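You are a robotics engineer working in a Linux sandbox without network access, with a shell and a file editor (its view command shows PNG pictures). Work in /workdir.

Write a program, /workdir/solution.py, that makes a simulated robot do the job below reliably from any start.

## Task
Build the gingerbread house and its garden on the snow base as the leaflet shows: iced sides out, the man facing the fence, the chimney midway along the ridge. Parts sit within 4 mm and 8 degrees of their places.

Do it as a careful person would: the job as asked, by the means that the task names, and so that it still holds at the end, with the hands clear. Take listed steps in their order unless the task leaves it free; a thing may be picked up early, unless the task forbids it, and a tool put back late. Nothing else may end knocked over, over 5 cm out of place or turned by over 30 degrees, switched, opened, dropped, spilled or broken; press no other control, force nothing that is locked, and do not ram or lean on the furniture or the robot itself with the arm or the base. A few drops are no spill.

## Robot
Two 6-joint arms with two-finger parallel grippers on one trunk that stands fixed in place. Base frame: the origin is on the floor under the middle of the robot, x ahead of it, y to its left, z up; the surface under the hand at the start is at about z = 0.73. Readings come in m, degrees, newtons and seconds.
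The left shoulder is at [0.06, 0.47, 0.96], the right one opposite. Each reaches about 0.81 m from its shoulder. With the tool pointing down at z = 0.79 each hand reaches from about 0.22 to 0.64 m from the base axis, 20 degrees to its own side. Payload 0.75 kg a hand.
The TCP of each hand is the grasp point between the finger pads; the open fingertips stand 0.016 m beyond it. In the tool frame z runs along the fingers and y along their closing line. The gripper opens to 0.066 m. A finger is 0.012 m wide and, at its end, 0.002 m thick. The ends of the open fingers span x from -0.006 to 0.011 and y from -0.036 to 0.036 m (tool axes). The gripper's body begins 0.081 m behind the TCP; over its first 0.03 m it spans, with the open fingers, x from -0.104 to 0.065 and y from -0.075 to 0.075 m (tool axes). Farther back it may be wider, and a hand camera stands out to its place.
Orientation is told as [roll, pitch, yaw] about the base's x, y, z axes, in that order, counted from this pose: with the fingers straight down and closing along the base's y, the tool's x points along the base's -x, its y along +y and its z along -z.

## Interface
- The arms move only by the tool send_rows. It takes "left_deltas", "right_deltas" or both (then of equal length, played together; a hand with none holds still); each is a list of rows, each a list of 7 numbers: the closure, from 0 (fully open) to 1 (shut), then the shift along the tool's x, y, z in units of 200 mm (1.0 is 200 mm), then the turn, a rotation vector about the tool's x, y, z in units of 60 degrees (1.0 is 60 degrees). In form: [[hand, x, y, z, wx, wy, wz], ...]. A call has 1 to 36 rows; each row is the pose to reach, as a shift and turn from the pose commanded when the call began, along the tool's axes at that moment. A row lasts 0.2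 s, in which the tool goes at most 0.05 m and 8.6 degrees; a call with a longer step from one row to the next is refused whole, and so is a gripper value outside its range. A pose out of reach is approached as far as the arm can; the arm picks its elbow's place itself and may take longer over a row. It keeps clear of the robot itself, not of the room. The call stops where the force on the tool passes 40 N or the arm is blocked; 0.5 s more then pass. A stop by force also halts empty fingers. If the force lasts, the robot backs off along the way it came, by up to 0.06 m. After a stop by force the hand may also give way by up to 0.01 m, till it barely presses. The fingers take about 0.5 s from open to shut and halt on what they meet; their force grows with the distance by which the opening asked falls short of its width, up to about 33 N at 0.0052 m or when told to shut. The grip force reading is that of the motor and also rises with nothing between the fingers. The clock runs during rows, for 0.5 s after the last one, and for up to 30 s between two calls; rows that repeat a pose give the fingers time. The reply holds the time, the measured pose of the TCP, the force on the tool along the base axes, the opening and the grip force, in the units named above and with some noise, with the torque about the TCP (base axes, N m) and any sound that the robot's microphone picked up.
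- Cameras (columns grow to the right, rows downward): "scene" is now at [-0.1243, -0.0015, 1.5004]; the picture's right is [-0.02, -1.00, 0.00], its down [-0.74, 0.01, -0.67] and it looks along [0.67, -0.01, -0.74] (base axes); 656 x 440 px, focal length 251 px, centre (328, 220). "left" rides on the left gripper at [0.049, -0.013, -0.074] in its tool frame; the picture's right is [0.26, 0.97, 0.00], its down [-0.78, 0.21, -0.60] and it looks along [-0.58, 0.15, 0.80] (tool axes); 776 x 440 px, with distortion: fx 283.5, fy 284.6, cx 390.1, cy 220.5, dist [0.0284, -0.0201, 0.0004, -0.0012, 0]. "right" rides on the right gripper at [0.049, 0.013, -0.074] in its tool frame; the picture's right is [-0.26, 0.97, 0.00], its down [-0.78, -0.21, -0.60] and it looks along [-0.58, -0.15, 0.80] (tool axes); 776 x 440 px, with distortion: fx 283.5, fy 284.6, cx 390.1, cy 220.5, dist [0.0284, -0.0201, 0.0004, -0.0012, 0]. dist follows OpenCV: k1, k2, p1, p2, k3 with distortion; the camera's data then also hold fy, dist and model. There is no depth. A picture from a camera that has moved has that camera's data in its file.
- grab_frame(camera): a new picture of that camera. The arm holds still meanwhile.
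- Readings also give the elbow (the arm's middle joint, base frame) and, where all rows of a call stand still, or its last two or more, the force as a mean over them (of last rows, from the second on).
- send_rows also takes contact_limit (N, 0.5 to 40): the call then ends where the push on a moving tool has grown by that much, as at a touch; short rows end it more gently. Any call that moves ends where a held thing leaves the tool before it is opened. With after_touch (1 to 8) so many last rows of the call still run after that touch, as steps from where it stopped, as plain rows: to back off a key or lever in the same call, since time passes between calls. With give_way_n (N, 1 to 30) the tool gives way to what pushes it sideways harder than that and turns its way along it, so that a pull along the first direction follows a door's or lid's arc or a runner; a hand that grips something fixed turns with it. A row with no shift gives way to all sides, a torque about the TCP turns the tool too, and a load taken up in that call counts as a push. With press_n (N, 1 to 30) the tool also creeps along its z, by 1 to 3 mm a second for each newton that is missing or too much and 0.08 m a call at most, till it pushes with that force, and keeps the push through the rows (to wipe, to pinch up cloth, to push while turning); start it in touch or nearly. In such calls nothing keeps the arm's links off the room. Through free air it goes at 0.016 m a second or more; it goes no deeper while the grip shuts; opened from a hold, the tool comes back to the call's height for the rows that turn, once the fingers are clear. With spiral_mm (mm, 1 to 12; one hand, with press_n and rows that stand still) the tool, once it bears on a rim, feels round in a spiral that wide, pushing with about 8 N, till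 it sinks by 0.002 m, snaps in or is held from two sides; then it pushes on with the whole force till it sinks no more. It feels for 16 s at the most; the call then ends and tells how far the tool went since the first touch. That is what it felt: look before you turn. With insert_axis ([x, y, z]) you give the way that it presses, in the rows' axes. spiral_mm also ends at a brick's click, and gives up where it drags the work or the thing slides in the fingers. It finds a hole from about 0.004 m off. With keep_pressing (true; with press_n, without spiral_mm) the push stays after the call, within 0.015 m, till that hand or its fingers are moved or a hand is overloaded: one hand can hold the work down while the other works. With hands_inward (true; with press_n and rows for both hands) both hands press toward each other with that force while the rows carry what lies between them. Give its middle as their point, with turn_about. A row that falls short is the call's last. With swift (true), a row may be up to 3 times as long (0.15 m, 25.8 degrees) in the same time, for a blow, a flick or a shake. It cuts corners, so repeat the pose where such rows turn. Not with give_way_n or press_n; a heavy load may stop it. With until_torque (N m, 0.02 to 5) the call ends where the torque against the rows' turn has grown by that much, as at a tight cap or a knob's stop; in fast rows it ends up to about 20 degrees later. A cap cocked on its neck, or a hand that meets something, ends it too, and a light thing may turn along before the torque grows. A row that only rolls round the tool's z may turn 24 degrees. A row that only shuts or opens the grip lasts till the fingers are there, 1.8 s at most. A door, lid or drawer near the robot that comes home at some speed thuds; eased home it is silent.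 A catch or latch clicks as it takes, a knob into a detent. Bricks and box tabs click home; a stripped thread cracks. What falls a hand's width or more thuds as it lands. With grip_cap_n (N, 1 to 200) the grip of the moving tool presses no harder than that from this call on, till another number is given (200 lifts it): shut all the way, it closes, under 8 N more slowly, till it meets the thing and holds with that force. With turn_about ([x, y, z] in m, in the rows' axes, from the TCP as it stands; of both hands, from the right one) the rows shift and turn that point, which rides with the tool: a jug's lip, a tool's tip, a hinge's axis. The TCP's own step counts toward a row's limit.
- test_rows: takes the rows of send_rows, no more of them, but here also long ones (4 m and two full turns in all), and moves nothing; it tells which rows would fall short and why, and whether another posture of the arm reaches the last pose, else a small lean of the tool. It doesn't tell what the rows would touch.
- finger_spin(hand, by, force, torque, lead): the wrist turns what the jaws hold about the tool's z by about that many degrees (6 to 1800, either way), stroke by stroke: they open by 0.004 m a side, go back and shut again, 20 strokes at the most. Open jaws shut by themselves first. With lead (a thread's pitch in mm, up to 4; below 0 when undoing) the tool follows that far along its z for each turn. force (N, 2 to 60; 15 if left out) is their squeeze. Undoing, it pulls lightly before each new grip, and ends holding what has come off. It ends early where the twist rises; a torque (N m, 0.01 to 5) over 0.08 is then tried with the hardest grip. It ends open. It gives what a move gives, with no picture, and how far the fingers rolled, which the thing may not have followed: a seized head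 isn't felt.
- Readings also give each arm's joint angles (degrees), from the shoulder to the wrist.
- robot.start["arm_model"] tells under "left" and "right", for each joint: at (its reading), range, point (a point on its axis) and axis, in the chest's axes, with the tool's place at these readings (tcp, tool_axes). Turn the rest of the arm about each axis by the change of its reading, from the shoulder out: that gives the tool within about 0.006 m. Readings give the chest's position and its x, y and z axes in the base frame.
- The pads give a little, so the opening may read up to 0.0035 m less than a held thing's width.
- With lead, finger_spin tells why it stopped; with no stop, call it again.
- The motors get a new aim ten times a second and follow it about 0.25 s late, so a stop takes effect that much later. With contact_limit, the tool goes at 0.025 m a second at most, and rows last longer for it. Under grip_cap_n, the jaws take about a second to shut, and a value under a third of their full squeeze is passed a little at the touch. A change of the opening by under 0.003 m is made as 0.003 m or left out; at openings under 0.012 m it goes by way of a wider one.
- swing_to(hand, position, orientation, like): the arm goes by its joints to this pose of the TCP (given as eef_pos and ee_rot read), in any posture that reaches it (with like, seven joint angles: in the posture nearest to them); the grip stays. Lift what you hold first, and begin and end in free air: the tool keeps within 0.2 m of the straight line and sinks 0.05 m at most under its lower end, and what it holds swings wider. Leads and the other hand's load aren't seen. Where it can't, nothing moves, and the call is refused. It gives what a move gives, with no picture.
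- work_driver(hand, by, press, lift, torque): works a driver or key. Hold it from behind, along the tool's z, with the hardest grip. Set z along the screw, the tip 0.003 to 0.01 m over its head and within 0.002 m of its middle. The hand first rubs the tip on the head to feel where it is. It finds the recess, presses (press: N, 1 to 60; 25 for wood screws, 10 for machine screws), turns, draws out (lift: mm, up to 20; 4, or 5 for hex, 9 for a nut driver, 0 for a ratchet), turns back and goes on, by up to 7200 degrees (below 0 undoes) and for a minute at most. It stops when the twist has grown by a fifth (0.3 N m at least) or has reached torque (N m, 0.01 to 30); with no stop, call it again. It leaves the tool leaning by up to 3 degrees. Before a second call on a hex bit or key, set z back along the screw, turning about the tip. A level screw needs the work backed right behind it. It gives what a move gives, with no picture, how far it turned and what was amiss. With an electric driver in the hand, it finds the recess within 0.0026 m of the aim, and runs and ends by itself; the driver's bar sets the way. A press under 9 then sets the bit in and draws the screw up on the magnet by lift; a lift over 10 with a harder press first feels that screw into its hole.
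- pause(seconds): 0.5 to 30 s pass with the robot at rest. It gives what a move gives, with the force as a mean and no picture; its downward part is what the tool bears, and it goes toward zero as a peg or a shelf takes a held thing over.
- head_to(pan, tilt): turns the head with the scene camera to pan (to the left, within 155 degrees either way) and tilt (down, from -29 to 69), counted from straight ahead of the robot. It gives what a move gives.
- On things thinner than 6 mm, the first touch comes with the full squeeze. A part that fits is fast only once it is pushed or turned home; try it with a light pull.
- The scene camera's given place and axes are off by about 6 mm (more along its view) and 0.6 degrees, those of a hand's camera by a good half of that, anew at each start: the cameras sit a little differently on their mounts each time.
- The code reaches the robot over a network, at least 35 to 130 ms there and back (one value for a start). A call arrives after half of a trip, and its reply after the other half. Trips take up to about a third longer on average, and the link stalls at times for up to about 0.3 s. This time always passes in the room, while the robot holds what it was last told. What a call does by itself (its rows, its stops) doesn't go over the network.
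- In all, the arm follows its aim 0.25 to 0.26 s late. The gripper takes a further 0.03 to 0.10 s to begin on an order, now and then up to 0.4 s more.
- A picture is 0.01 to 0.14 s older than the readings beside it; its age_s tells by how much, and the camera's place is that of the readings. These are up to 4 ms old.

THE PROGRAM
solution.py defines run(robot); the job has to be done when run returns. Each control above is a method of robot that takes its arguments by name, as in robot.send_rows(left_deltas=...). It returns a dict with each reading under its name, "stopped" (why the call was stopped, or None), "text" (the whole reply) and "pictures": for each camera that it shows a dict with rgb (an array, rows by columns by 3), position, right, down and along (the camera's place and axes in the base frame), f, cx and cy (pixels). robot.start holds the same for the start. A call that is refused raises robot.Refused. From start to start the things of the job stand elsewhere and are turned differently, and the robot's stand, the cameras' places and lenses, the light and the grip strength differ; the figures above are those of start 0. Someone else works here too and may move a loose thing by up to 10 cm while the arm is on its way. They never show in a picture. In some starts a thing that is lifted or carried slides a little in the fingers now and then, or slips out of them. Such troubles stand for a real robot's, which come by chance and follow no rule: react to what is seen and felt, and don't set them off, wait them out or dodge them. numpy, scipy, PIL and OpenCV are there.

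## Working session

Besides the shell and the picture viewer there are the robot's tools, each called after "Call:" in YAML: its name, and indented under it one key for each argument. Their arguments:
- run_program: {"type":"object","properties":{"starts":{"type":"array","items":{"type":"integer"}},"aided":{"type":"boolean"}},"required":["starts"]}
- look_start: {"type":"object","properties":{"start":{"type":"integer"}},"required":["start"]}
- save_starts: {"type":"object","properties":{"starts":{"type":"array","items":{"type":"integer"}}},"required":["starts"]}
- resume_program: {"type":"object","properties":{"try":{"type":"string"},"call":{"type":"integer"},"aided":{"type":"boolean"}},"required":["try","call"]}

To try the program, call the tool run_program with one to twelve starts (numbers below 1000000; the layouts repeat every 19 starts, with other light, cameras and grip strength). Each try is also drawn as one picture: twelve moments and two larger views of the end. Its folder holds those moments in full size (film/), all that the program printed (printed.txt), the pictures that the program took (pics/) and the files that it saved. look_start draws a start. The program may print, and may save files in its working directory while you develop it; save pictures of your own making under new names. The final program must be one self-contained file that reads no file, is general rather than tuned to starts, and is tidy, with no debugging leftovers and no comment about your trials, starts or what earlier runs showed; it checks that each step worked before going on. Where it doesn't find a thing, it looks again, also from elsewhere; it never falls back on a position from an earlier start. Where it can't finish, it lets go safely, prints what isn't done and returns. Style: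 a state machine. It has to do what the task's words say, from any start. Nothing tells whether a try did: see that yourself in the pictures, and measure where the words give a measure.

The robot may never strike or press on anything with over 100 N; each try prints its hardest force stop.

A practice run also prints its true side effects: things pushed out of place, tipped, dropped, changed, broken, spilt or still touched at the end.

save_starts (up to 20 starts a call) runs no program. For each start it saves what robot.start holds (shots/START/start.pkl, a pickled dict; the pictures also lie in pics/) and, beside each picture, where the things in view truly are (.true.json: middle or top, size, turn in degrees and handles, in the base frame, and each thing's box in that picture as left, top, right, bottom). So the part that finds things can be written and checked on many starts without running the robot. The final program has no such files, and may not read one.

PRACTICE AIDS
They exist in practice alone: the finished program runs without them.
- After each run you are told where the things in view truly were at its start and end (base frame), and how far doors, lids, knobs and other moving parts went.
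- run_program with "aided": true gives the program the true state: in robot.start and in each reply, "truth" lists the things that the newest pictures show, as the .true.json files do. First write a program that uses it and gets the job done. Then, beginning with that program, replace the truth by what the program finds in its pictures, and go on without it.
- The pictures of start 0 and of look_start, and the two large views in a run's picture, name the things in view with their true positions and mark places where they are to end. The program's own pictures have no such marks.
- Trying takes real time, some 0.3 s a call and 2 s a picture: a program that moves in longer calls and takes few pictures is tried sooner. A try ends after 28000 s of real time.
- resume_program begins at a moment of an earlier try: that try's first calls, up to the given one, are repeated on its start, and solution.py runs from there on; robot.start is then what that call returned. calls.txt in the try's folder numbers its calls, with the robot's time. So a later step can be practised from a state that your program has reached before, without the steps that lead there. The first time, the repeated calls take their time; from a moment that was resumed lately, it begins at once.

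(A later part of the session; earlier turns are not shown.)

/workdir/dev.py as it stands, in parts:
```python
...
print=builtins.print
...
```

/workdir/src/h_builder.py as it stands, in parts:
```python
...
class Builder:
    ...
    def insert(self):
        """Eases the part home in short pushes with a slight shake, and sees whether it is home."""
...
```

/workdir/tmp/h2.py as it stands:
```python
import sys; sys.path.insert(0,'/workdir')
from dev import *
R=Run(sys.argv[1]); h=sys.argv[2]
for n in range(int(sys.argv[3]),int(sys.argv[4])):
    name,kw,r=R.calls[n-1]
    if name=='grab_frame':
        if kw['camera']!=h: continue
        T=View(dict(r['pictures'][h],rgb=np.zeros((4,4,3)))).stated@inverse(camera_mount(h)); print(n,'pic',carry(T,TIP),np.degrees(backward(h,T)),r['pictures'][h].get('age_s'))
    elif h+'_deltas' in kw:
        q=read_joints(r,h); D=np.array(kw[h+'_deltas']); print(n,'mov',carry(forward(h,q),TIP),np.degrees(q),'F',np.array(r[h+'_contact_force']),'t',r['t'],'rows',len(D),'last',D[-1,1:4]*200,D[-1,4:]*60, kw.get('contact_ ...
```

View /workdir/tmp/m.png

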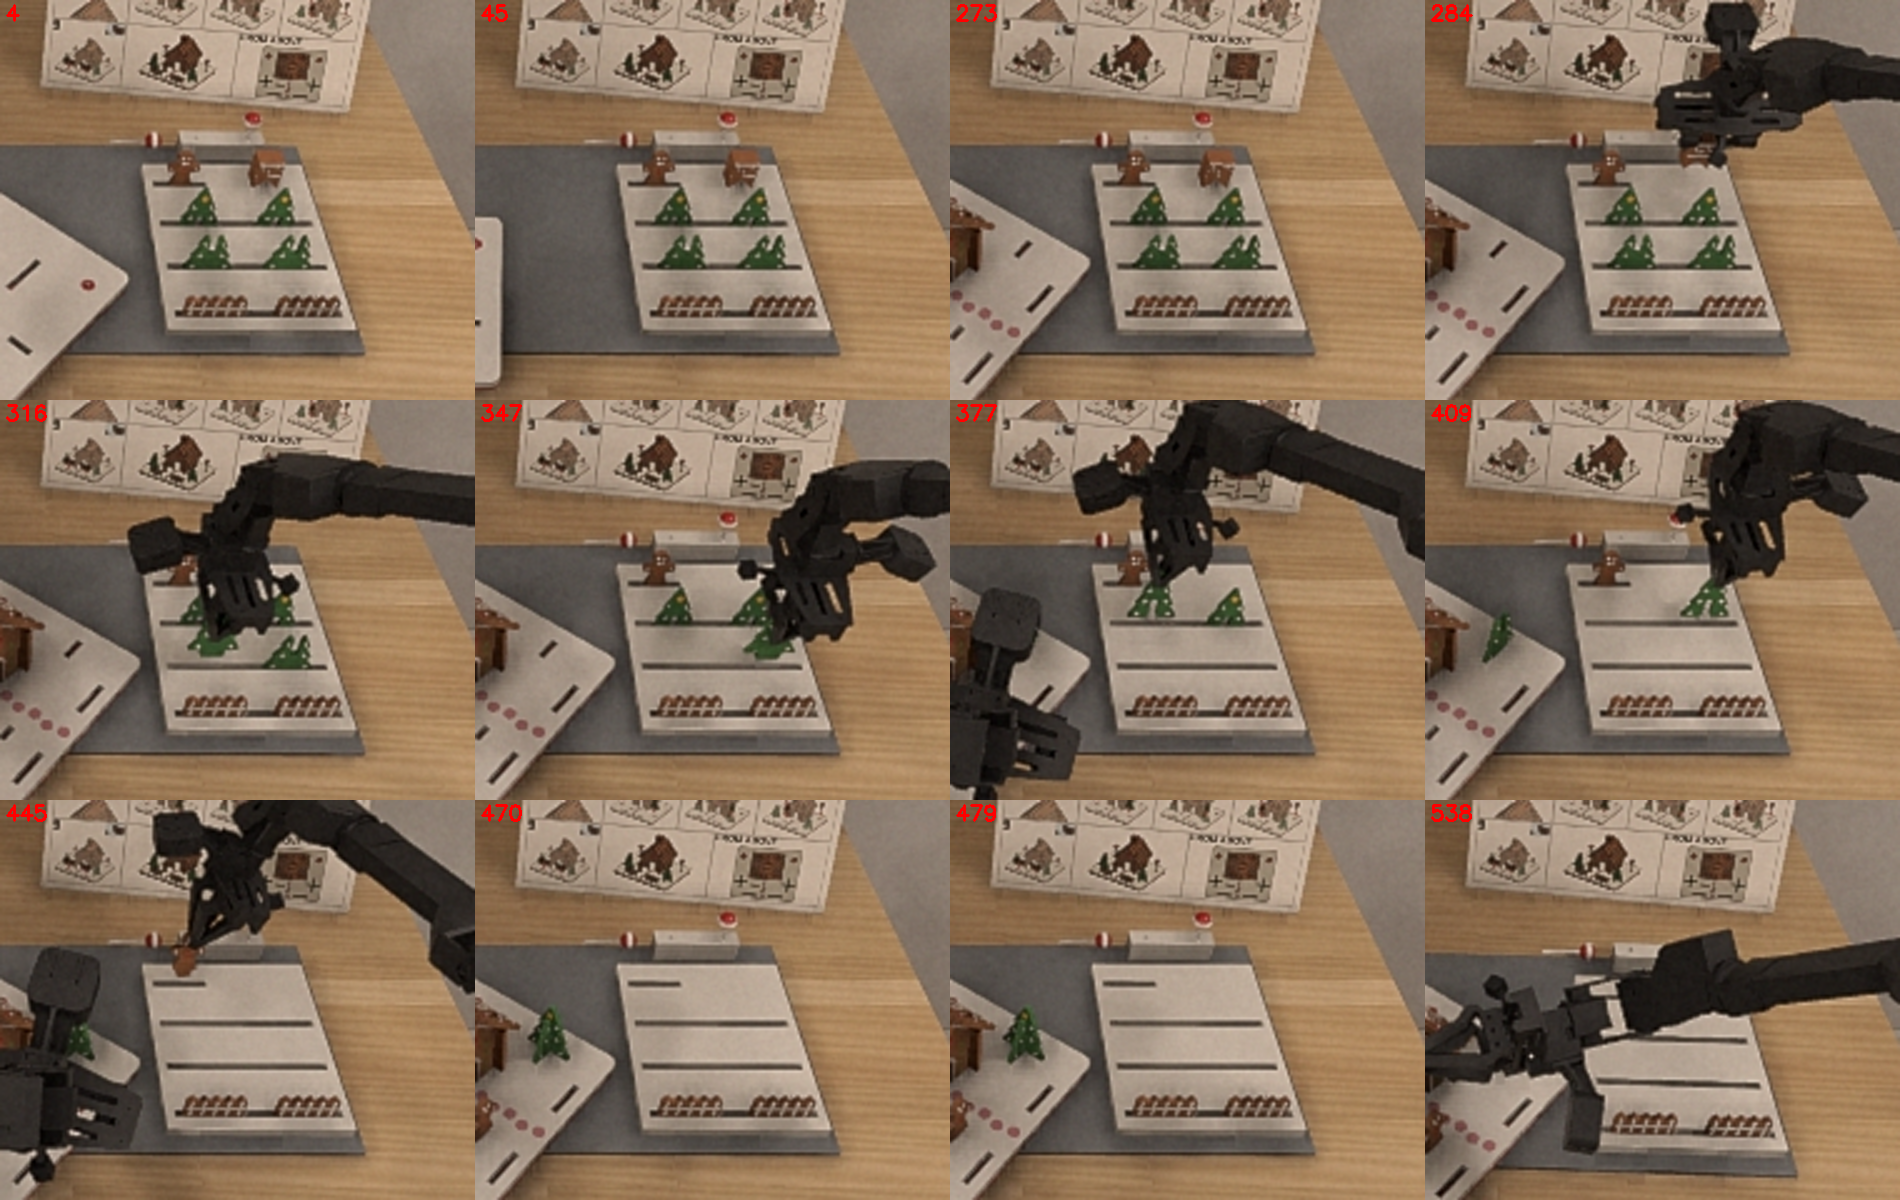

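```bash
cd /workdir && python3 tmp/h2.py 061_start346 right 491 504; python3 show.py 061_start346 491,497,498,502,506,538 0.8 3 - raw; sed -n 290,430p src/g_planning.py
```

```text
491 pic [ 669.57 -315.79  808.27] [ 22.83  47.98  69.34 -42.29  41.73  76.32] 0.029
492 mov [ 680.25 -316.55  795.22] [ 22.14  50.91  66.31 -41.71  40.81  74.91] F [-5.3 -1.8  0.8] t 788.1 rows 6 last [-0.61  1.27 18.5 ] [-0.29 -0.16 -0.39] 16.0
493 mov [ 684.41 -317.9   789.4 ] [ 21.77  52.19  64.86 -41.13  40.69  73.9 ] F [-6.1 -2.6  1.3] t 789.1 rows 2 last [-0.17 -0.99  6.56] [ 0.14  0.04 -0.08] 16.0
494 mov [ 683.28 -320.29  789.59] [ 21.69  51.99  65.21 -41.39  40.91  74.13] F [ 5.4  2.6 -2.4] t 790.4 rows 1 last [-11.81  -0.12 -12.33] [-0.22 -1.05  0.57] 16.0
495 mov [ 683.31 -320.76  790.23] [ 21.65  51.83  65.48 -41.62  40.69  74.51] F [5.1 2.2 0.1] t 792.9 rows 1 last [0. 0. 0.] [0. 0. 0.] None
496 mov [ 677.5  -322.12  800.05] [ 21.62  50.66  64.78 -38.08  43.88  70.44] F [ 11.5   4.3 -12.6] t 795.3 rows 9 last [-28.57   2.73 -33.13] [-0.48 -0.27  0.45] None
497 pic [ 678.53 -322.56  799.85] [ 21.59  50.85  64.49 -38.27  43.96  70.56] 0.034
499 mov [ 669.41 -322.27  804.41] [ 21.83  50.54  62.87 -34.52  48.57  65.2 ] F [2.1 1.3 0.8] t 797.5 rows 22 last [ 187.62  236.85 -128.84] [-52.73   3.7  -70.56] None
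501 mov [ 662.28 -322.89  805.66] [ 21.96  50.13  62.78 -33.01  50.78  63.23] F [ 13.4   4.8 -11.1] t 801.9 rows 8 last [-26.91   0.2  -37.27] [-0.68 -0.72  0.34] None
503 mov [579.15  -1.32 841.86] [ 37.76  57.59  43.08  20.32  46.08 -35.48] F [1.2 0.6 1. ] t 807.3 rows 22 last [ 179.09  245.62 -115.36] [-52.44  -3.18 -70.23] None
        across, back = turn(Z, bearing)[:2, :2].T
        line = part.middle[:2] + aside * across - np.outer(steps, back)
        solid = np.all([slab.colour_at(slab.lower, line + side * across) >= 0 for side in (-3, 3)], axis=0)
        first, depth = solid.argmax(), 16 if part.radius < 50 else 22
        if solid[first:first + depth].all():
            cost = np.linalg.norm(line[first + depth] - part.middle[:2]) / 25
            found += [Grasp(pinch(line[first + depth], bearing, facing), slab.high - slab.low, cost, play=18.0)
                      for facing in (0, 180)]
    if part.name == "chimney":
        found += [Grasp(shift(y=26) @ turn(X, bearing) @ pinch((0, -3), 0, facing), 32.0, 0.5)
                  for bearing, facing in product(range(0, 360, 15), (90, 270))]
    return found


def ball_grasps(part):
    """Grasps of a lollipop's ball from above, however it lies. Its stick would break in a grip."""
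    into, found = pose(part.world()[:3, :3].T), []
    for yaw, tilt, sway, depth in product(range(0, 360, 10), range(-50, 51, 10), range(-30, 31, 10), (4.5, 2.5)):
        tool = into @ turn(Z, yaw) @ turn(X, 180 + sway) @ turn(Y, tilt) @ shift(z=depth) @ shift(*-TIP)
        if abs(tool[2, 1]) < 0.72 and tool[2, 2] < 0.75:
            cost = 4 * tool[2, 1] ** 2 + (tilt / 45) ** 2 + (sway / 15) ** 2 + 4.5 - depth
            found.append(Grasp(tool, 22.0, cost, play=2.5 * depth + 2))
    return found


def crowding(room):
    return np.inf if room < -1 else (max(0, 9 - room) / 4) ** 2 + 4 * max(0, 1.5 - room)


def cheapest(options, more):
    """The option with the least sum of its first entry and a further cost, which is dear to reckon."""
    best = (np.inf, None)
    for option in sorted(options, key=lambda option: option[0]):
        if option[0] >= best[0]:
            break
        best = min(best, (option[0] + more(*option[1:]), option[1:]), key=lambda entry: entry[0])
    return best


def taking(hand, part, grasp):
    """The tool's pose for taking a part, and its lean: a plate in a slot follows a little of that."""
    tool = part.world() @ grasp.tool
    return leaned(hand, tool, carry(tool, TIP), grasp.give, 38.0, part.world()[:3, 0]) if grasp.give else (tool, 0.0)


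def reaching(hand, part, grasp):
    tool, lean = taking(hand, part, grasp)
    return grasp.cost + strain(hand.solve(tool)) + strain(hand.solve(shift(z=22) @ tool)) / 2 + (lean / 3) ** 2


def squeezing_in(hand, part, grasp, obstacles):
    """The cost of the room round a grasp; fingers that go down to a top need more of it at their sides."""
    tool, spare = taking(hand, part, grasp)[0], {0: 0.0, 6: 1.5 * grasp.sink, 20: 0.0}
    return crowding(min(obstacles.clearance(hand.body(tool @ shift(z=-back), grasp.opening), 9 + more) - more
                        for back, more in spare.items()))


def lifting(world, hand):
    """The way up for a part that lay flat: straight, or slanting away from what stands close to it."""
    part, obstacles = hand.held, Obstacles(scenery(world, [hand.held]))

    def room(way):
        tools = [shift(*way * min(height, 32) + Z * max(height - 32, 0)) @ hand.tool.world()
                 for height in range(16, 120, 16)]
        return min(obstacles.clearance(hand.body(tool) + [(tool @ part.local, [part.hull])], 10) for tool in tools)

    return max([Z] + [Z + 0.7 * turn(Z, yaw)[:3, 0] for yaw in range(0, 360, 45)], key=room)


def placing(world, hand, spot, grasp, obstacles):
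    """The cost of putting a part in its place by a grasp, and the best of the place's variants."""
    options = []
    for local in spot.variants():
        tools = [world.base.world() @ spot.short(local, back) @ grasp.tool for back in (2, spot.depth + 18)]
        options.append((sum(strain(hand.solve(tool)) for tool in tools) * 0.75, local, tools[0]))
    cost, best = cheapest(options, lambda _, tool: crowding(obstacles.clearance(hand.body(tool, grasp.width + 8), 9)))
    return cost, best and best[0]


def final_grasps(world, hand, spot, obstacles):
    """The costs of and the grasps by which a hand can put a part in its place."""
    rated = [(grasp.cost + placing(world, hand, spot, grasp, obstacles)[0], grasp) for grasp in grasps(spot)]
    return sorted((entry for entry in rated if entry[0] < np.inf), key=lambda entry: entry[0])


def plan_pick(world, part, spot, obstacles):
    """The cheapest way to take a part, as its cost and (hand, grasp); a final grasp if one will do."""
    def direct(hand, grasp):
        cost = squeezing_in(hand, part, grasp, obstacles)
        return cost + placing(world, hand, spot, grasp, obstacles)[0] if cost < np.inf else cost

    def rated(some):
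        return [(reaching(hand, part, grasp) + world.rng.random() * spot.tries, hand, grasp)
                for hand, grasp in product(world.hands.values(), some)]

    best = cheapest(rated(grasps(spot)), direct)
    if best[0] < 25 or not any(final_grasps(world, hand, spot, obstacles) for hand in world.hands.values()):
        return best
    some = ball_grasps(part) if part.name == "lollipop" else edge_grasps(part) + face_grasps(part)
    cost, found = cheapest(rated(some), lambda hand, grasp: squeezing_in(hand, part, grasp, obstacles))
    return min(best, (cost + 25, found), key=lambda entry: entry[0])


def plan_handover(world, giver, spot, obstacles):
    """The other hand's grasp of the held part, and the pose in which the part is held out to it."""
    part, taker = giver.held, world.other(giver)
    hold = Grasp(inverse(part.local), giver.grasp.width, 0.0, giver.grasp.opening - giver.grasp.width)

    def clash(holding, grasp):
        return crowding(holding.clearance(grasp.sweep(), 15) / 1.5 - 2)

    def taking_back(grasp):
        following = Obstacles(grasp.sweep())
        cost = cheapest(givers[:24], lambda final: clash(following, final))[0]
        return cost if part.name == "lollipop" else min(25, cost)

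    takers, givers = (final_grasps(world, hand, spot, obstacles) for hand in (taker, giver))
    holding = Obstacles(hold.sweep())
    options = [(cost + clash(holding, grasp), grasp) for cost, grasp in takers]
    for grasp in face_grasps(part) if takers or givers else ():
        cost = grasp.cost + clash(holding, grasp) + 8
        if cost < np.inf:
            options.append((cost + taking_back(grasp), grasp))

    def meeting(grasp, place):
        arms = giver.body(place @ hold.tool), taker.body(place @ grasp.tool @ shift(z=-20))
        rooms = [Obstacles(arms[k]).clearance(arms[1 - k][-1:], 45) for k in (0, 1)]
        return crowding(min(*rooms, obstacles.clearance(arms[0] + arms[1], 45)) / 3 - 6)

    def effort(hand, tool, *backs):
        return sum(strain(hand.solve(tool @ shift(z=-back))) for back in backs)

    corner = np.array([max(290, world.mat_edge - 35), -130, 890])
    places = [pose(rotation, world.rng.uniform(corner, corner + (110, 260, 140))) @ shift(*-part.middle)
              for rotation in Rotation.random(1200, random_state=world.rng).as_matrix()]
    places = [(effort(giver, place @ hold.tool, 0) + (place[2, 3] - 890) / 70, place) for place in places]
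    places = [(cost + effort(giver, place @ hold.tool, 50), place) for cost, place in places if cost < 8]
    meetings = [(cost + more + effort(taker, place @ grasp.tool, 0, 70), grasp, place)
                for cost, grasp in sorted(options, key=lambda entry: entry[0])[:8] for more, place in places]
    return cheapest(meetings, meeting)[1]
```

View /workdir/tmp/m.png

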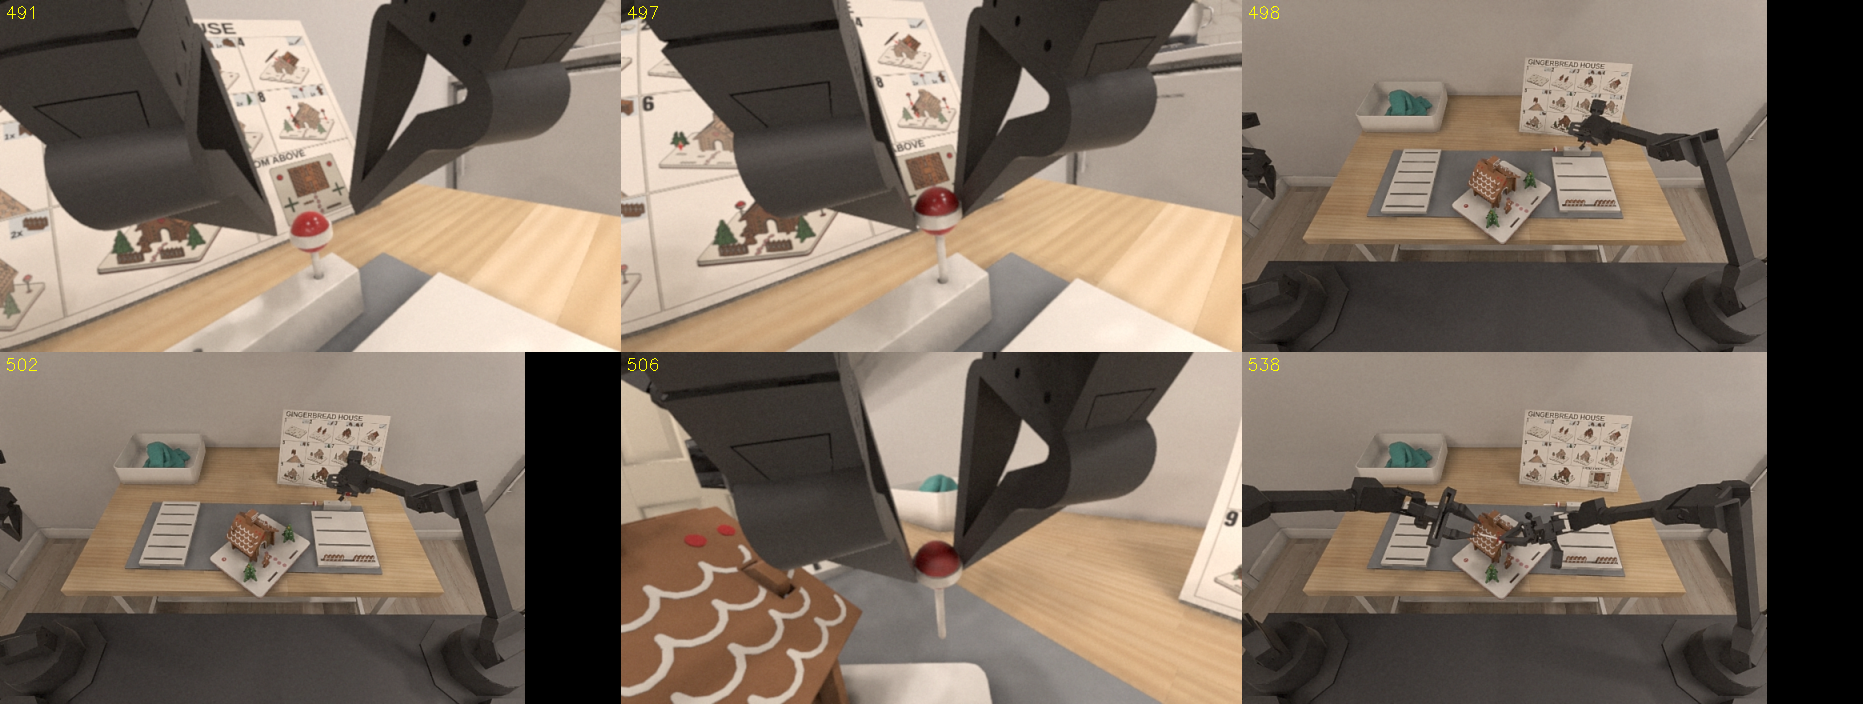

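```bash
cd /workdir && cat src/f_motion.py; cat dev.py | head -80; cat tmp/h2.py
```

```text
# ---------------------------------------------------------------- driving the arms

TOUCH = 16.0  # N; the joints' friction alone reads less than this


class Dropped(Exception):
    """What a hand held has left it."""


class Blocked(Exception):
    """A move was stopped."""


class NoWay(Blocked):
    """No way was found for a move, so it wasn't begun."""


def read_joints(reply, hand):
    """Joint angles, sharpened by the finer reading of the tool's pose."""
    q = np.radians(np.delete(reply[hand + "_joint angles"], 2)) * JOINT_SIGNS[hand]
    turned = Rotation.from_euler("xyz", reply[hand + "_ee_rot"], degrees=True).as_matrix()
    tool, model = pose(turned @ FINGERS_DOWN, np.array(reply[hand + "_eef_pos"]) * 1000), forward(hand, q)
    weights = np.repeat([1 / 0.1, 1 / np.radians(0.05)], 3)
    slopes = adjoint(inverse(model)) @ joint_twists(hand, q) * weights[:, None]
    system = np.r_[slopes, np.eye(6) / np.radians(0.04)]
    return q + np.linalg.lstsq(system, np.r_[to_twist(inverse(model) @ tool) * weights, np.zeros(6)])[0]


def stated_mount(hand):
    """Where the robot says that a hand's camera sits: the usual place, but for what exceeds the readings' noise."""
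    usual = camera_mount(hand.name)
    offset = to_twist(inverse(forward(hand.name, hand.joints.read) @ usual) @ hand.view.stated)
    return usual @ from_twist(offset * (np.abs(offset) > np.repeat([0.7, np.radians(0.35)], 3)))


def lag(hand, q, way):
    """How far each joint's aim must lie from where it is to stop, given its way (-1, 0 or 1)."""
    tool, points, _ = chain(hand, q)
    levers = np.diff([points[1], points[2], points[3], tool[:3, 3]], axis=0) @ spin(Z * q[0])[:, 0]
    load = levers @ (1, 0.7, 0.15) / 1000
    ahead = np.array([0.12, 0.15 - 1.2 * load, -0.15, 0.15, 0.12, 0.1])
    back = np.array([-0.12, -0.35 - 4.0 * load, -0.75, -0.15, -0.24, -0.1])
    return np.radians((ahead + back) / 2 + way * (ahead - back) / 2)


def rows_between(hand, a, b, pace):
    """How many rows (a fraction) the way between two joint poses takes at a pace in mm a row."""
    distance, angle = gap(forward(hand, a), forward(hand, b))
    return max(distance / pace, angle / 7.0, np.degrees(np.abs(b - a).max()) / 9.0)


def paced(hand, path, pace):
    """Resamples a path of joint poses into rows that start and end gently."""
    marks = np.cumsum([0] + [rows_between(hand, a, b, pace) + 1e-9 for a, b in zip(path, path[1:])])
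    ramp = [0.35, 0.7] if marks[-1] > 2.5 else []
    steps = np.array(ramp + [1] * max(1, int(np.ceil(marks[-1] - 2 * sum(ramp)))) + ramp[::-1])
    at = np.cumsum(steps) / steps.sum() * marks[-1]
    return list(np.array([np.interp(at, marks, column) for column in np.array(path).T]).T)


class Rig:
    """Plays joint paths on the robot, making up for the joints' sag and friction."""

    def __init__(self, robot, world):
        self.robot, self.world = robot, world
        self.closure = dict.fromkeys(HANDS, 0.0)
        self.way = {name: np.zeros(6) for name in HANDS}
        self.note(robot.start)
        self.aim = {name: self.resting_aim(hand) for name, hand in world.hands.items()}
        for name, hand in world.hands.items():
            hand.view = View(robot.start["pictures"][name])
        self.mounts = {name: stated_mount(hand) for name, hand in world.hands.items()}

    def note(self, reply):
        for name, hand in self.world.hands.items():
            hand.place_at(read_joints(reply, name))
            hand.opening, hand.squeeze = reply[name + "_opening"] * 1000, reply[name + "_gripper_force"]
            hand.push = np.array(reply[name + "_contact_force"])

    def resting_aim(self, hand):
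        return hand.joints.read + lag(hand.name, hand.joints.read, self.way[hand.name])

    def aims_for(self, hand, path):
        aims, last, way = [], hand.joints.read.copy(), self.way[hand.name]
        for q in path:
            changed = ((q - last) * way > 0) | (np.abs(q - last) > np.radians(0.12))
            way[changed], last[changed] = np.sign(q - last)[changed], q[changed]
            aims.append(q + lag(hand.name, q, way))
        return aims

    def play(self, paths, free=True, shakes=None, **options):
        """Moves hands through rows of joint poses; in free air it learns from where they stop."""
        if any(q is None for path in paths.values() for q in path):
            raise NoWay("out of reach")
        count = max(len(path) for path in paths.values())
        before = {hand: hand.joints.read for hand in paths}
        aims = {hand: np.array(self.aims_for(hand, path + path[-1:] * (count - len(path))))
                + (0 if shakes is None else shakes) for hand, path in paths.items()}
        self.send(aims, **options)
        for hand in paths:
            moved = np.abs(hand.joints.read - before[hand]) > np.radians(0.15)
            error = self.resting_aim(hand) - self.aim[hand.name]
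            slack = np.abs(lag(hand.name, hand.joints.read, 1) - lag(hand.name, hand.joints.read, -1))
            stuck = np.where(error * self.way[hand.name] < 0, error, error - error.clip(-slack, slack))
            self.aim[hand.name] = self.aim[hand.name] + free * 0.7 * np.where(moved, error, stuck)

    def send(self, aims, **options):
        rows, last = {hand: [] for hand in aims}, {hand: self.aim[hand.name] for hand in aims}
        for step in zip(*aims.values()):
            sizes = [gap(forward(hand.name, last[hand]), forward(hand.name, q)) for hand, q in zip(aims, step)]
            parts = int((np.array(sizes) / (48, 8.2)).max()) + 1
            for hand, q in zip(aims, step):
                rows[hand] += list(np.linspace(last[hand], q, parts + 1)[1:])
                last[hand] = q
        for first in range(0, len(rows[hand]), 36):
            self.call({hand: some[first:first + 36] for hand, some in rows.items()}, **options)

    def call(self, aims, **options):
        deltas = {}
        for hand, some in aims.items():
            origin = inverse(forward(hand.name, self.aim[hand.name]))
            units = np.repeat([200, np.radians(60)], 3)
            deltas[hand.name + "_deltas"] = [
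                [self.closure[hand.name], *(to_twist(origin @ forward(hand.name, q)) / units).tolist()] for q in some]
            self.aim[hand.name] = some[-1]
        try:
            reply = self.robot.send_rows(**deltas, **options)
        except self.robot.Refused as refusal:
            reply = dict(self.robot.pause(seconds=0.5), stopped=str(refusal))
        self.note(reply)
        trouble = reply["stopped"]
        for hand in aims:
            if reply["stopped"] or hand.name + " hand out of reach" in reply["text"]:
                short = gap(forward(hand.name, self.aim[hand.name]), forward(hand.name, self.resting_aim(hand)))
                trouble = trouble or (short[0] > 10 or short[1] > 4) and "the arm fell short"
                self.way[hand.name][:] = 0
                self.aim[hand.name] = self.resting_aim(hand)
        if self.world.holder() and not any(hand.held and hand.grips() for hand in self.world.hands.values()):
            raise Dropped()
        if trouble:
            raise Blocked(trouble)

    def set_opening(self, hand, opening):
        """The fingers go to this opening during the hand's next move."""
        self.closure[hand.name] = float(np.clip(1 - opening / FULL_OPENING, 0, 1))

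    def grip(self, hand, opening, **options):
        self.set_opening(hand, opening)
        self.call({hand: [self.aim[hand.name]]}, **options)

    def line(self, hand, goal, start=None):
        """Joint poses along a straight line of the tool."""
        origin = hand.tool.world() if start is None else start
        count = int(max(np.array(gap(origin, goal)) / (10, 4))) + 1
        path = [hand.solve(blend(origin, goal, k / count)) for k in range(count + 1)]
        path[0] = hand.joints.read if start is None else path[0]
        if any(q is None for q in path) or np.abs(np.diff(path, axis=0)).max() > 1.5:
            raise NoWay("out of reach")
        return path

    def glide(self, hand, goal, pace=12.0, free=True, **options):
        self.play({hand: paced(hand.name, self.line(hand, goal), pace)}, free, **options)

    def feel(self, hand, goal, pace=4.0, free=True):
        """Glides where the finger tips might meet something, and stops if they do."""
        self.glide(hand, goal, pace, free, contact_limit=TOUCH)
        if np.linalg.norm(hand.push) > TOUCH:
            raise Blocked("the finger tips met something")

    def settle(self, hand, tool, point, tolerance, tries=3):
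        """Corrects the tool's pose until a point on it is within a tolerance along its axes."""
        for _ in range(tries):
            miss = carry(inverse(tool) @ hand.tool.world(), point) - point
            if (np.abs(miss) < tolerance).all():
                break
            self.feel(hand, tool)

    def step(self, hand, step, rows=1):
        """Turns some joints a little; the others' aims go to the middle of their friction, so that they stay put."""
        before = self.resting_aim(hand)
        self.way[hand.name] = np.sign(step) * (np.abs(step) > np.radians(0.02))
        start = self.aim[hand.name] + self.resting_aim(hand) - before
        self.call({hand: list(np.linspace(start, start + step, rows + 1)[1:])})

    def nudge(self, hand, point, goal, ways, tolerance=0.6):
        """Brings a point on the tool onto a line or plane through a goal by the wrist, whose steps are the finest."""
        across = np.linalg.svd(np.array(ways))[2][len(ways):]
        for _ in range(6):
            at = carry(hand.tool.world(), point)
            miss, slopes = across @ (goal - at), across @ hand.joints.slopes(at) * (0, 0, 0, 1, 1, 0)
            if np.linalg.norm(miss) < tolerance:
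                break
            step = slopes.T @ np.linalg.solve(slopes @ slopes.T + 60 ** 2 * np.eye(len(miss)), miss)
            self.step(hand, 0.7 * step.clip(-0.012, 0.012))

    def sink(self, hand, point, distance):
        """Lowers a point by the shoulder alone, so that it keeps to a true arc."""
        self.step(hand, np.eye(6)[1] * distance / np.linalg.norm(hand.joints.slopes(point)[:, 1]), 4)

    def dip(self, hand, point, goal, beyond):
        """Sinks a point on the tool through a goal."""
        arc, pushes = hand.joints.slopes(goal)[:, 1], 0
        for _ in range(6):
            left = (goal - carry(hand.tool.world(), point)) @ unit(arc)
            pushes += left < 1
            if left < -0.7 * beyond or pushes > 2:
                break
            if left >= 1:
                self.nudge(hand, point, goal, [arc], 0.8)
            self.sink(hand, goal, min(left + beyond, 3.5))

    def look(self, hand):
        hand.view = View(self.robot.grab_frame(camera=hand.name)["pictures"][hand.name])
        read = backward(hand.name, hand.view.stated @ inverse(self.mounts[hand.name]))
        if read is not None and np.abs(read - hand.joints.read).max() < np.radians(2):
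            hand.place_at(read)

    def look_around(self, *pan_and_tilt):
        if pan_and_tilt:
            self.note(self.robot.head_to(pan=pan_and_tilt[0], tilt=pan_and_tilt[1]))
        head = self.world.head
        head.view = View(self.robot.grab_frame(camera="scene")["pictures"]["scene"])
        head.camera.settle(None, head.view.stated, spread((6, 6, 10), 0.6))
        return head

import glob,pickle,time,os
_d=os.path.dirname(os.path.abspath(__file__))
for _f in sorted(glob.glob(_d+'/src/[a-z]_*.py')): exec(compile(open(_f).read(),_f,'exec'))
np.set_printoptions(precision=2,suppress=True,linewidth=200)
def save(n,im): cv2.imwrite('/workdir/tmp/'+n,np.ascontiguousarray(im[:,:,::-1]))
def canvas(view,k=2): return cv2.resize(view.rgb.astype(np.uint8),None,fx=k,fy=k,interpolation=cv2.INTER_CUBIC)
def draw(im,m,k=2):
    px=m.outline.project(m.place)[0]; fit=getattr(m,'fitting',np.zeros(len(px),bool))
    if len(fit)!=len(px): fit=np.zeros(len(px),bool)
    for p,f in zip(px,fit): cv2.circle(im,tuple(int(v) for v in np.rint(((p+.5)*k-.5)*8)),8,(0,255,0) if f else (255,0,255),-1,cv2.LINE_AA,3)
def tile(ims,nc,flip=False):
    ims=[np.ascontiguousarray(i[::-1,::-1]) if flip else i for i in ims]
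    while len(ims)%nc: ims.append(ims[0]*0)
    return np.vstack([np.hstack(ims[r:r+nc]) for r in range(0,len(ims),nc)])
def info(m): return 'q%.2f e%.1f'%(m.quality,m.evidence)
def brief(M): return np.r_[M[:3,3],np.degrees(to_twist(M)[3:])]
def rectify(v,CO,ext,res,z=0):
    U,V=np.meshgrid(np.arange(ext[0],ext[1],res),np.arange(ext[3],ext[2],-res)); pc=carry(CO,np.stack([U,V,U*0+z],-1))
    uv=v.pixels(pc).astype(np.float32); uv[(pc[...,2]<10)|(np.abs(pc[...,:2]).max(-1)>1.7*pc[...,2])]=-10
    return cv2.remap(v.rgb.astype(np.uint8),uv[...,0],uv[...,1],cv2.INTER_CUBIC)
def grid(im,ext,res,step=10):
    im=np.ascontiguousarray(im); o=im.copy()
    for u in np.arange(np.ceil(ext[0]/step)*step,ext[1],step):
        x=int(round((u-ext[0])/res)); cv2.line(o,(x,0),(x,9999),(0,255,255),1)
        for a in (im,o): cv2.putText(a,'%d'%u,(x+2,12),0,0.4,(255,255,0),1)
    for w in np.arange(np.ceil(ext[2]/step)*step,ext[3],step):
        y=int(round((ext[3]-w)/res)); cv2.line(o,(0,y),(9999,y),(0,255,255),1)
        for a in (im,o): cv2.putText(a,'%d'%w,(2,y-2),0,0.4,(255,255,0),1)
    return cv2.addWeighted(im,0.7,o,0.3,0)
import json
class Run:
    def __init__(s,name):
        s.name=name; s.L=pickle.load(open(f'/workdir/runs/{name}/log.pkl','rb')); s.calls=s.L['calls']; s.obs=s.L['obs']
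        fs=sorted([f for f in glob.glob(f'/workdir/runs/{name}/pics/*.png') if '/000_' not in f],key=lambda f:int(f.split('/')[-1].split('_')[0]))
        s.files=dict(zip([i+1 for i,c in enumerate(s.calls) if c[0]=='grab_frame'][::-1],fs[::-1]))
    def camera(s,n): return s.calls[n-1][1]['camera']
    def picture(s,n): return dict(s.calls[n-1][2]['pictures'][s.camera(n)],rgb=cv2.imread(s.files[n])[:,:,::-1] if n in s.files else np.zeros((440,656 if s.camera(n)=="scene" else 776,3)))
    def view(s,n): return View(s.picture(n))
    def state(s,n): return [x for x in s.L['states'] if x[2]<n][-1][:2]
    def snaps(s): return list(s.L['snaps'])
    def builder(s,n,name=None):
        key=[k for k in s.L['snaps'] if k[0]<=n and name in (None,k[1])][-1]
        return restore(s.L['snaps'][key],None,lambda who,k: s.view(k) if k else None)
print=builtins.print
np.set_printoptions(precision=2,suppress=True,linewidth=200)
import sys; sys.path.insert(0,'/workdir')
from dev import *
R=Run(sys.argv[1]); h=sys.argv[2]
for n in range(int(sys.argv[3]),int(sys.argv[4])):
    name,kw,r=R.calls[n-1]
    if name=='grab_frame':
        if kw['camera']!=h: continue
        T=View(dict(r['pictures'][h],rgb=np.zeros((4,4,3)))).stated@inverse(camera_mount(h)); print(n,'pic',carry(T,TIP),np.degrees(backward(h,T)),r['pictures'][h].get('age_s'))
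    elif h+'_deltas' in kw:
        q=read_joints(r,h); D=np.array(kw[h+'_deltas']); print(n,'mov',carry(forward(h,q),TIP),np.degrees(q),'F',np.array(r[h+'_contact_force']),'t',r['t'],'rows',len(D),'last',D[-1,1:4]*200,D[-1,4:]*60, kw.get('contact_limit'))
```

```bash
cd /workdir && cat > tmp/lifts.py <<'E'
import sys; sys.path.insert(0,'/workdir')
from dev import *
import os
out=[]
for d in sorted(glob.glob('runs/0[3-9]*_start*')):
    if not os.path.exists(d+'/log.pkl'): continue
    name=d.split('/')[-1]
    if int(name[:3])<int(sys.argv[1]): continue
    try: L=pickle.load(open(d+'/log.pkl','rb'))
    except Exception as e: print(name,e); continue
    S=L['states']; C=L['calls']
    for k,s in enumerate(S[:-1]):
        if s[0].lower()!='grip': continue
        a,b=s[2],S[k+1][2]
        # the squeeze call
        sq=[n for n in range(a,b) if C[n][1].get('grip_cap_n')]
        if not sq: continue
        n=sq[0]; h='left' if 'left_deltas' in C[n][1] else 'right'
        if n+1>=b or h+'_deltas' not in C[n+1][1]: continue
        D=np.array(C[n+1][1][h+'_deltas'])
        if len(D)<2: continue
        p0=np.array(C[n][2][h+'_eef_pos'])*1000; p1=np.array(C[n+1][2][h+'_eef_pos'])*1000
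        out.append((name,s[1],n+2,h,p0,p1-p0,np.array(C[n+1][2][h+'_contact_force']),C[n+1][2]['stopped']))
pickle.dump(out,open('tmp/lifts.pkl','wb'))
print(len(out))
for o in out:
    if o[5][2]<22: print(*o)
E
python3 tmp/lifts.py 40
```

```text
1939
042_start2 right lollipop 68 right [ 630.  -249.7  800. ] [-6.2 -3.3  8.2] [ 12.1   3.6 -13.7] None
044_start4 back gable 140 left [618.2 331.3 855.7] [-1.2 22.7 17.9] [ 1.3 -0.4  0.1] None
047_start111 chimney 741 right [592.  -68.  763.2] [-0.9 -6.8 21.5] [ 0.5  0.5 -2.7] None
048_start130 left roof panel 245 left [359.9 346.5 781. ] [ 1.1  0.1 13. ] [ 0.  -0.9 -4.1] stopped in row 4 (left hand): the held thing left the tool; the commanded pose is now the measured one
052_start213 right lollipop 581 right [578.9 -13.  812.5] [-6.3 -7.1  0.4] [ 26.6  17.3 -10.3] None
061_start346 right lollipop 496 right [ 676.7 -318.3  805. ] [-5.3 -1.2 10.1] [ 11.5   4.3 -12.6] None
```

```bash
cd /workdir && python3 - <<'E'
import pickle, numpy as np
np.set_printoptions(precision=1,suppress=True,linewidth=200)
out=pickle.load(open('tmp/lifts.pkl','rb'))
L=[o for o in out if 'lolli' in str(o[1])]
print(len(L))
# from block: z ~ 800, y<-150 
B=[o for o in L if o[4][1]<-150 and o[4][2]>785]
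print(len(B))
for o in sorted(B,key=lambda o:o[5][2])[:25]: print(*o)
print()
for o in sorted(L,key=lambda o:o[5][2])[:12]: print(*o)
E
sed -n 1,200p runs/052_start213/trace.txt >/dev/null; grep -n -A14 "GRIP .*call 57[0-9]" runs/052_start213/trace.txt | head -50; grep -n "block\|lollipop" src/b_shapes.py src/e_world.py
```

```text
509
80
042_start2 right lollipop 68 right [ 630.  -249.7  800. ] [-6.2 -3.3  8.2] [ 12.1   3.6 -13.7] None
061_start346 right lollipop 496 right [ 676.7 -318.3  805. ] [-5.3 -1.2 10.1] [ 11.5   4.3 -12.6] None
043_start21 left lollipop 110 right [ 630.7 -322.5  797.6] [-3.1 -1.2 36.2] [ 0.5 -0.4 -2.6] None
043_start21 right lollipop 70 right [ 629.2 -250.   802.5] [-2.9 -0.7 36.4] [-0.6 -0.2 -3.8] None
044_start6 right lollipop 559 right [ 640.9 -328.7  803. ] [-0.4  0.1 36.4] [ 0.3  0.5 -2.3] None
044_start8 left lollipop 563 right [ 626.4 -302.4  809. ] [-0.9 -1.2 36.5] [ 0.3  0.5 -1.8] None
044_start12 right lollipop 494 right [ 629.8 -318.9  807.5] [-0.4 -0.7 36.8] [ 0.1 -0.6 -2.7] None
048_start119 right lollipop 529 right [ 634.4 -322.7  802.8] [-0.9 -0.5 36.8] [ 0.5 -0.3 -2.8] None
044_start5 right lollipop 509 right [ 633.3 -323.6  801.6] [-2.4 -0.7 36.9] [-0.2  0.9 -3.3] None
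048_start120 right lollipop 413 right [ 654.4 -340.6  805.7] [ 0.1 -0.1 36.9] [ 1.1 -0.3 -2.8] None
052_start215 right lollipop 486 right [ 626.6 -309.6  803.6] [-0.8 -1.1 37.5] [ 0.2  0.  -2.7] None
043_start7 right lollipop 68 right [ 532.1 -312.8  803.5] [-1.8  0.1 37.5] [-0.3  0.  -2.6] None
045_start104 right lollipop 504 right [ 635.2 -311.9  792.1] [-1.1  0.  37.5] [ 1.   0.9 -2.1] None
061_start344 left lollipop 620 right [ 630.6 -320.3  804.2] [-1.8  0.6 37.5] [ 0.7 -0.2 -2.3] None
052_start213 right lollipop 493 right [ 676.9 -316.1  806. ] [ 0.4 -0.7 37.6] [-0.3  0.6 -3.5] None
043_start32 left lollipop 134 right [ 594.3 -322.7  801.2] [-2.2 -1.1 37.7] [ 0.9  0.1 -2.8] None
044_start10 right lollipop 496 right [ 628.3 -318.9  806.5] [-0.9  0.3 37.7] [ 0.6  0.2 -2.8] None
045_start97 left lollipop 575 right [ 630.1 -319.8  803.1] [-0.2 -0.3 37.7] [-0.2  0.5 -3. ] None
058_start325 left lollipop 605 right [ 632.5 -314.   808.6] [-1.1  1.4 37.8] [ 0.   0.6 -2.7] None
043_start13 left lollipop 157 right [ 580.2 -254.1  807. ] [-1.8 -0.8 38. ] [ 1.1  0.8 -3. ] None
058_start325 right lollipop 567 right [ 626.8 -254.   803.1] [-1.9 -0.4 38.1] [ 1.  -0.8 -2.8] None
042_start2 left lollipop 108 right [ 624.1 -320.5  802.7] [-0.4 -0.7 38.1] [ 0.4 -0.5 -3.5] None
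045_start102 right lollipop 496 right [ 530.  -323.7  804.6] [-0.2 -0.7 38.2] [ 1.  -0.5 -2.3] None
048_start118 right lollipop 361 right [ 680.6 -317.6  807.6] [-0.8  1.  38.2] [ 2.4  0.4 -3. ] None
052_start219 right lollipop 506 right [ 627.9 -315.5  802.4] [-0.4  0.7 38.2] [ 2.4  0.3 -2.1] None

052_start213 right lollipop 581 right [578.9 -13.  812.5] [-6.3 -7.1  0.4] [ 26.6  17.3 -10.3] None
042_start2 right lollipop 68 right [ 630.  -249.7  800. ] [-6.2 -3.3  8.2] [ 12.1   3.6 -13.7] None
061_start346 right lollipop 496 right [ 676.7 -318.3  805. ] [-5.3 -1.2 10.1] [ 11.5   4.3 -12.6] None
044_start1 right lollipop 489 right [ 711.2 -342.1  751. ] [-3.3 -1.9 25.3] [ 3.3  0.9 -3. ] None
061_start343 left lollipop 656 right [ 710.8 -214.1  753.4] [-5.6 -0.2 28.3] [ 6.2  2.5 -3.2] None
045_start96 left lollipop 612 right [ 712.8 -214.8  754.1] [-4.8  0.3 28.6] [ 8.1  2.2 -3.9] None
043_start18 left lollipop 782 left [496.   55.8 767.4] [-1.8  4.6 31.7] [ 2.6 -2.9 -2.9] None
045_start96 right lollipop 481 right [ 712.6 -343.6  755.5] [-2.7  0.6 31.7] [ 1.2  0.5 -2.5] None
044_start10 left lollipop 551 right [ 625.  -200.6  757.9] [-2.7 -1.6 33.2] [ 3.2  2.2 -3. ] None
058_start304 right lollipop 634 right [ 591.5 -287.5  771.6] [-1.6 -5.6 33.6] [ 1.2  0.2 -2.7] None
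061_start343 right lollipop 499 right [ 710.3 -339.6  752.8] [-2.1 -1.7 34.4] [ 2.7  0.2 -2.9] None
052_start218 left lollipop 806 right [ 644.9 -139.8  764.5] [-2.3 -1.5 34.4] [ 2.2  0.1 -2. ] None
658:GRIP [right lollipop] call 576 t=908 real=1619 cpu=122
659-      lollipop ok | #582r e23 q0.77 s37 z1.6 d0.9/2.6
660-    held [-1.4  0.3  1.2 -0.8  1.7  0.1] 20.5
661-STEER [right lollipop] call 582 t=917 real=1635 cpu=122
662-BRING [right lollipop] call 582 t=917 real=1635 cpu=122
663-POST [right lollipop] call 584 t=920 real=1647 cpu=122
664-      base ok | #585l e45 q0.94 s73 z1.6 d7.1/2.6 | #586r e34 q0.86 s50 z0.6 d6.9/2.6
665-      lollipop ok | #585l e11 q0.90 s9 z1.0 d0.9/0.3 | #586r e34 q0.95 s38 z2.3 d0.7/0.2
666-    held [-0.9  0.3  1.7 -1.   1.5  0.2] 19.8
667-ALIGN [right lollipop] call 586 t=920 real=1651 cpu=123
668-   STOP 587 stopped in row 5 (right hand): the arm was blocked; the commanded pose is now the measured one
669-blocked: stopped in row 5 (right hand): the arm was blocked; the commanded pose is now the measured one
670-BACK_OFF [right lollipop] call 587 t=923 real=1657 cpu=123
671-STEER [right lollipop] call 589 t=927 real=1663 cpu=123
672-BRING [right lollipop] call 589 t=927 real=1663 cpu=123
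src/b_shapes.py:181:def block(xs, ys, zs):
src/b_shapes.py:209:PALM = [block((-22, 20), (-76, 76), (-105, -76)), block((-38, 30), (-30, 30), (-140, -80)),
src/b_shapes.py:210:        block((20, 68), (-36, 36), (-105, -68)), block((-120, -38), (-25, 25), (-142, -88)),
src/b_shapes.py:211:        block((-36, 36), (-36, 36), (-235, -140))]
src/b_shapes.py:212:ARM = [block((-32, 32), (-32, 32), (-200, 20)), block((-28, 28), (-54, 54), (-330, -190))]
src/b_shapes.py:213:PLATFORM = [block((-100, 180), (-600, 600), (700, 836))]
src/b_shapes.py:297:def lollipop_shape():
src/e_world.py:14:          "pointed tree": tree_shape(False), "lollipop": lollipop_shape(), "man": man_shape(),
src/e_world.py:24:    "block": (shift(145, -315.5, 30), [Slab(rectangle(0, 0, 24, 105), -30, 0, WHITE, flank=SHADE,
src/e_world.py:35:                ("lollipop", "block", shift(0, 32.5 * side, 28))]
src/e_world.py:59:    """A piece of the kit. A lollipop is loose in its block and rolls, so it is always looked for."""
src/e_world.py:64:        self.colour = RED if kind == "lollipop" else GREEN if "tree" in kind else BROWN
src/e_world.py:65:        self.located, self.doubted, self.searches = kind != "lollipop", False, 0
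```

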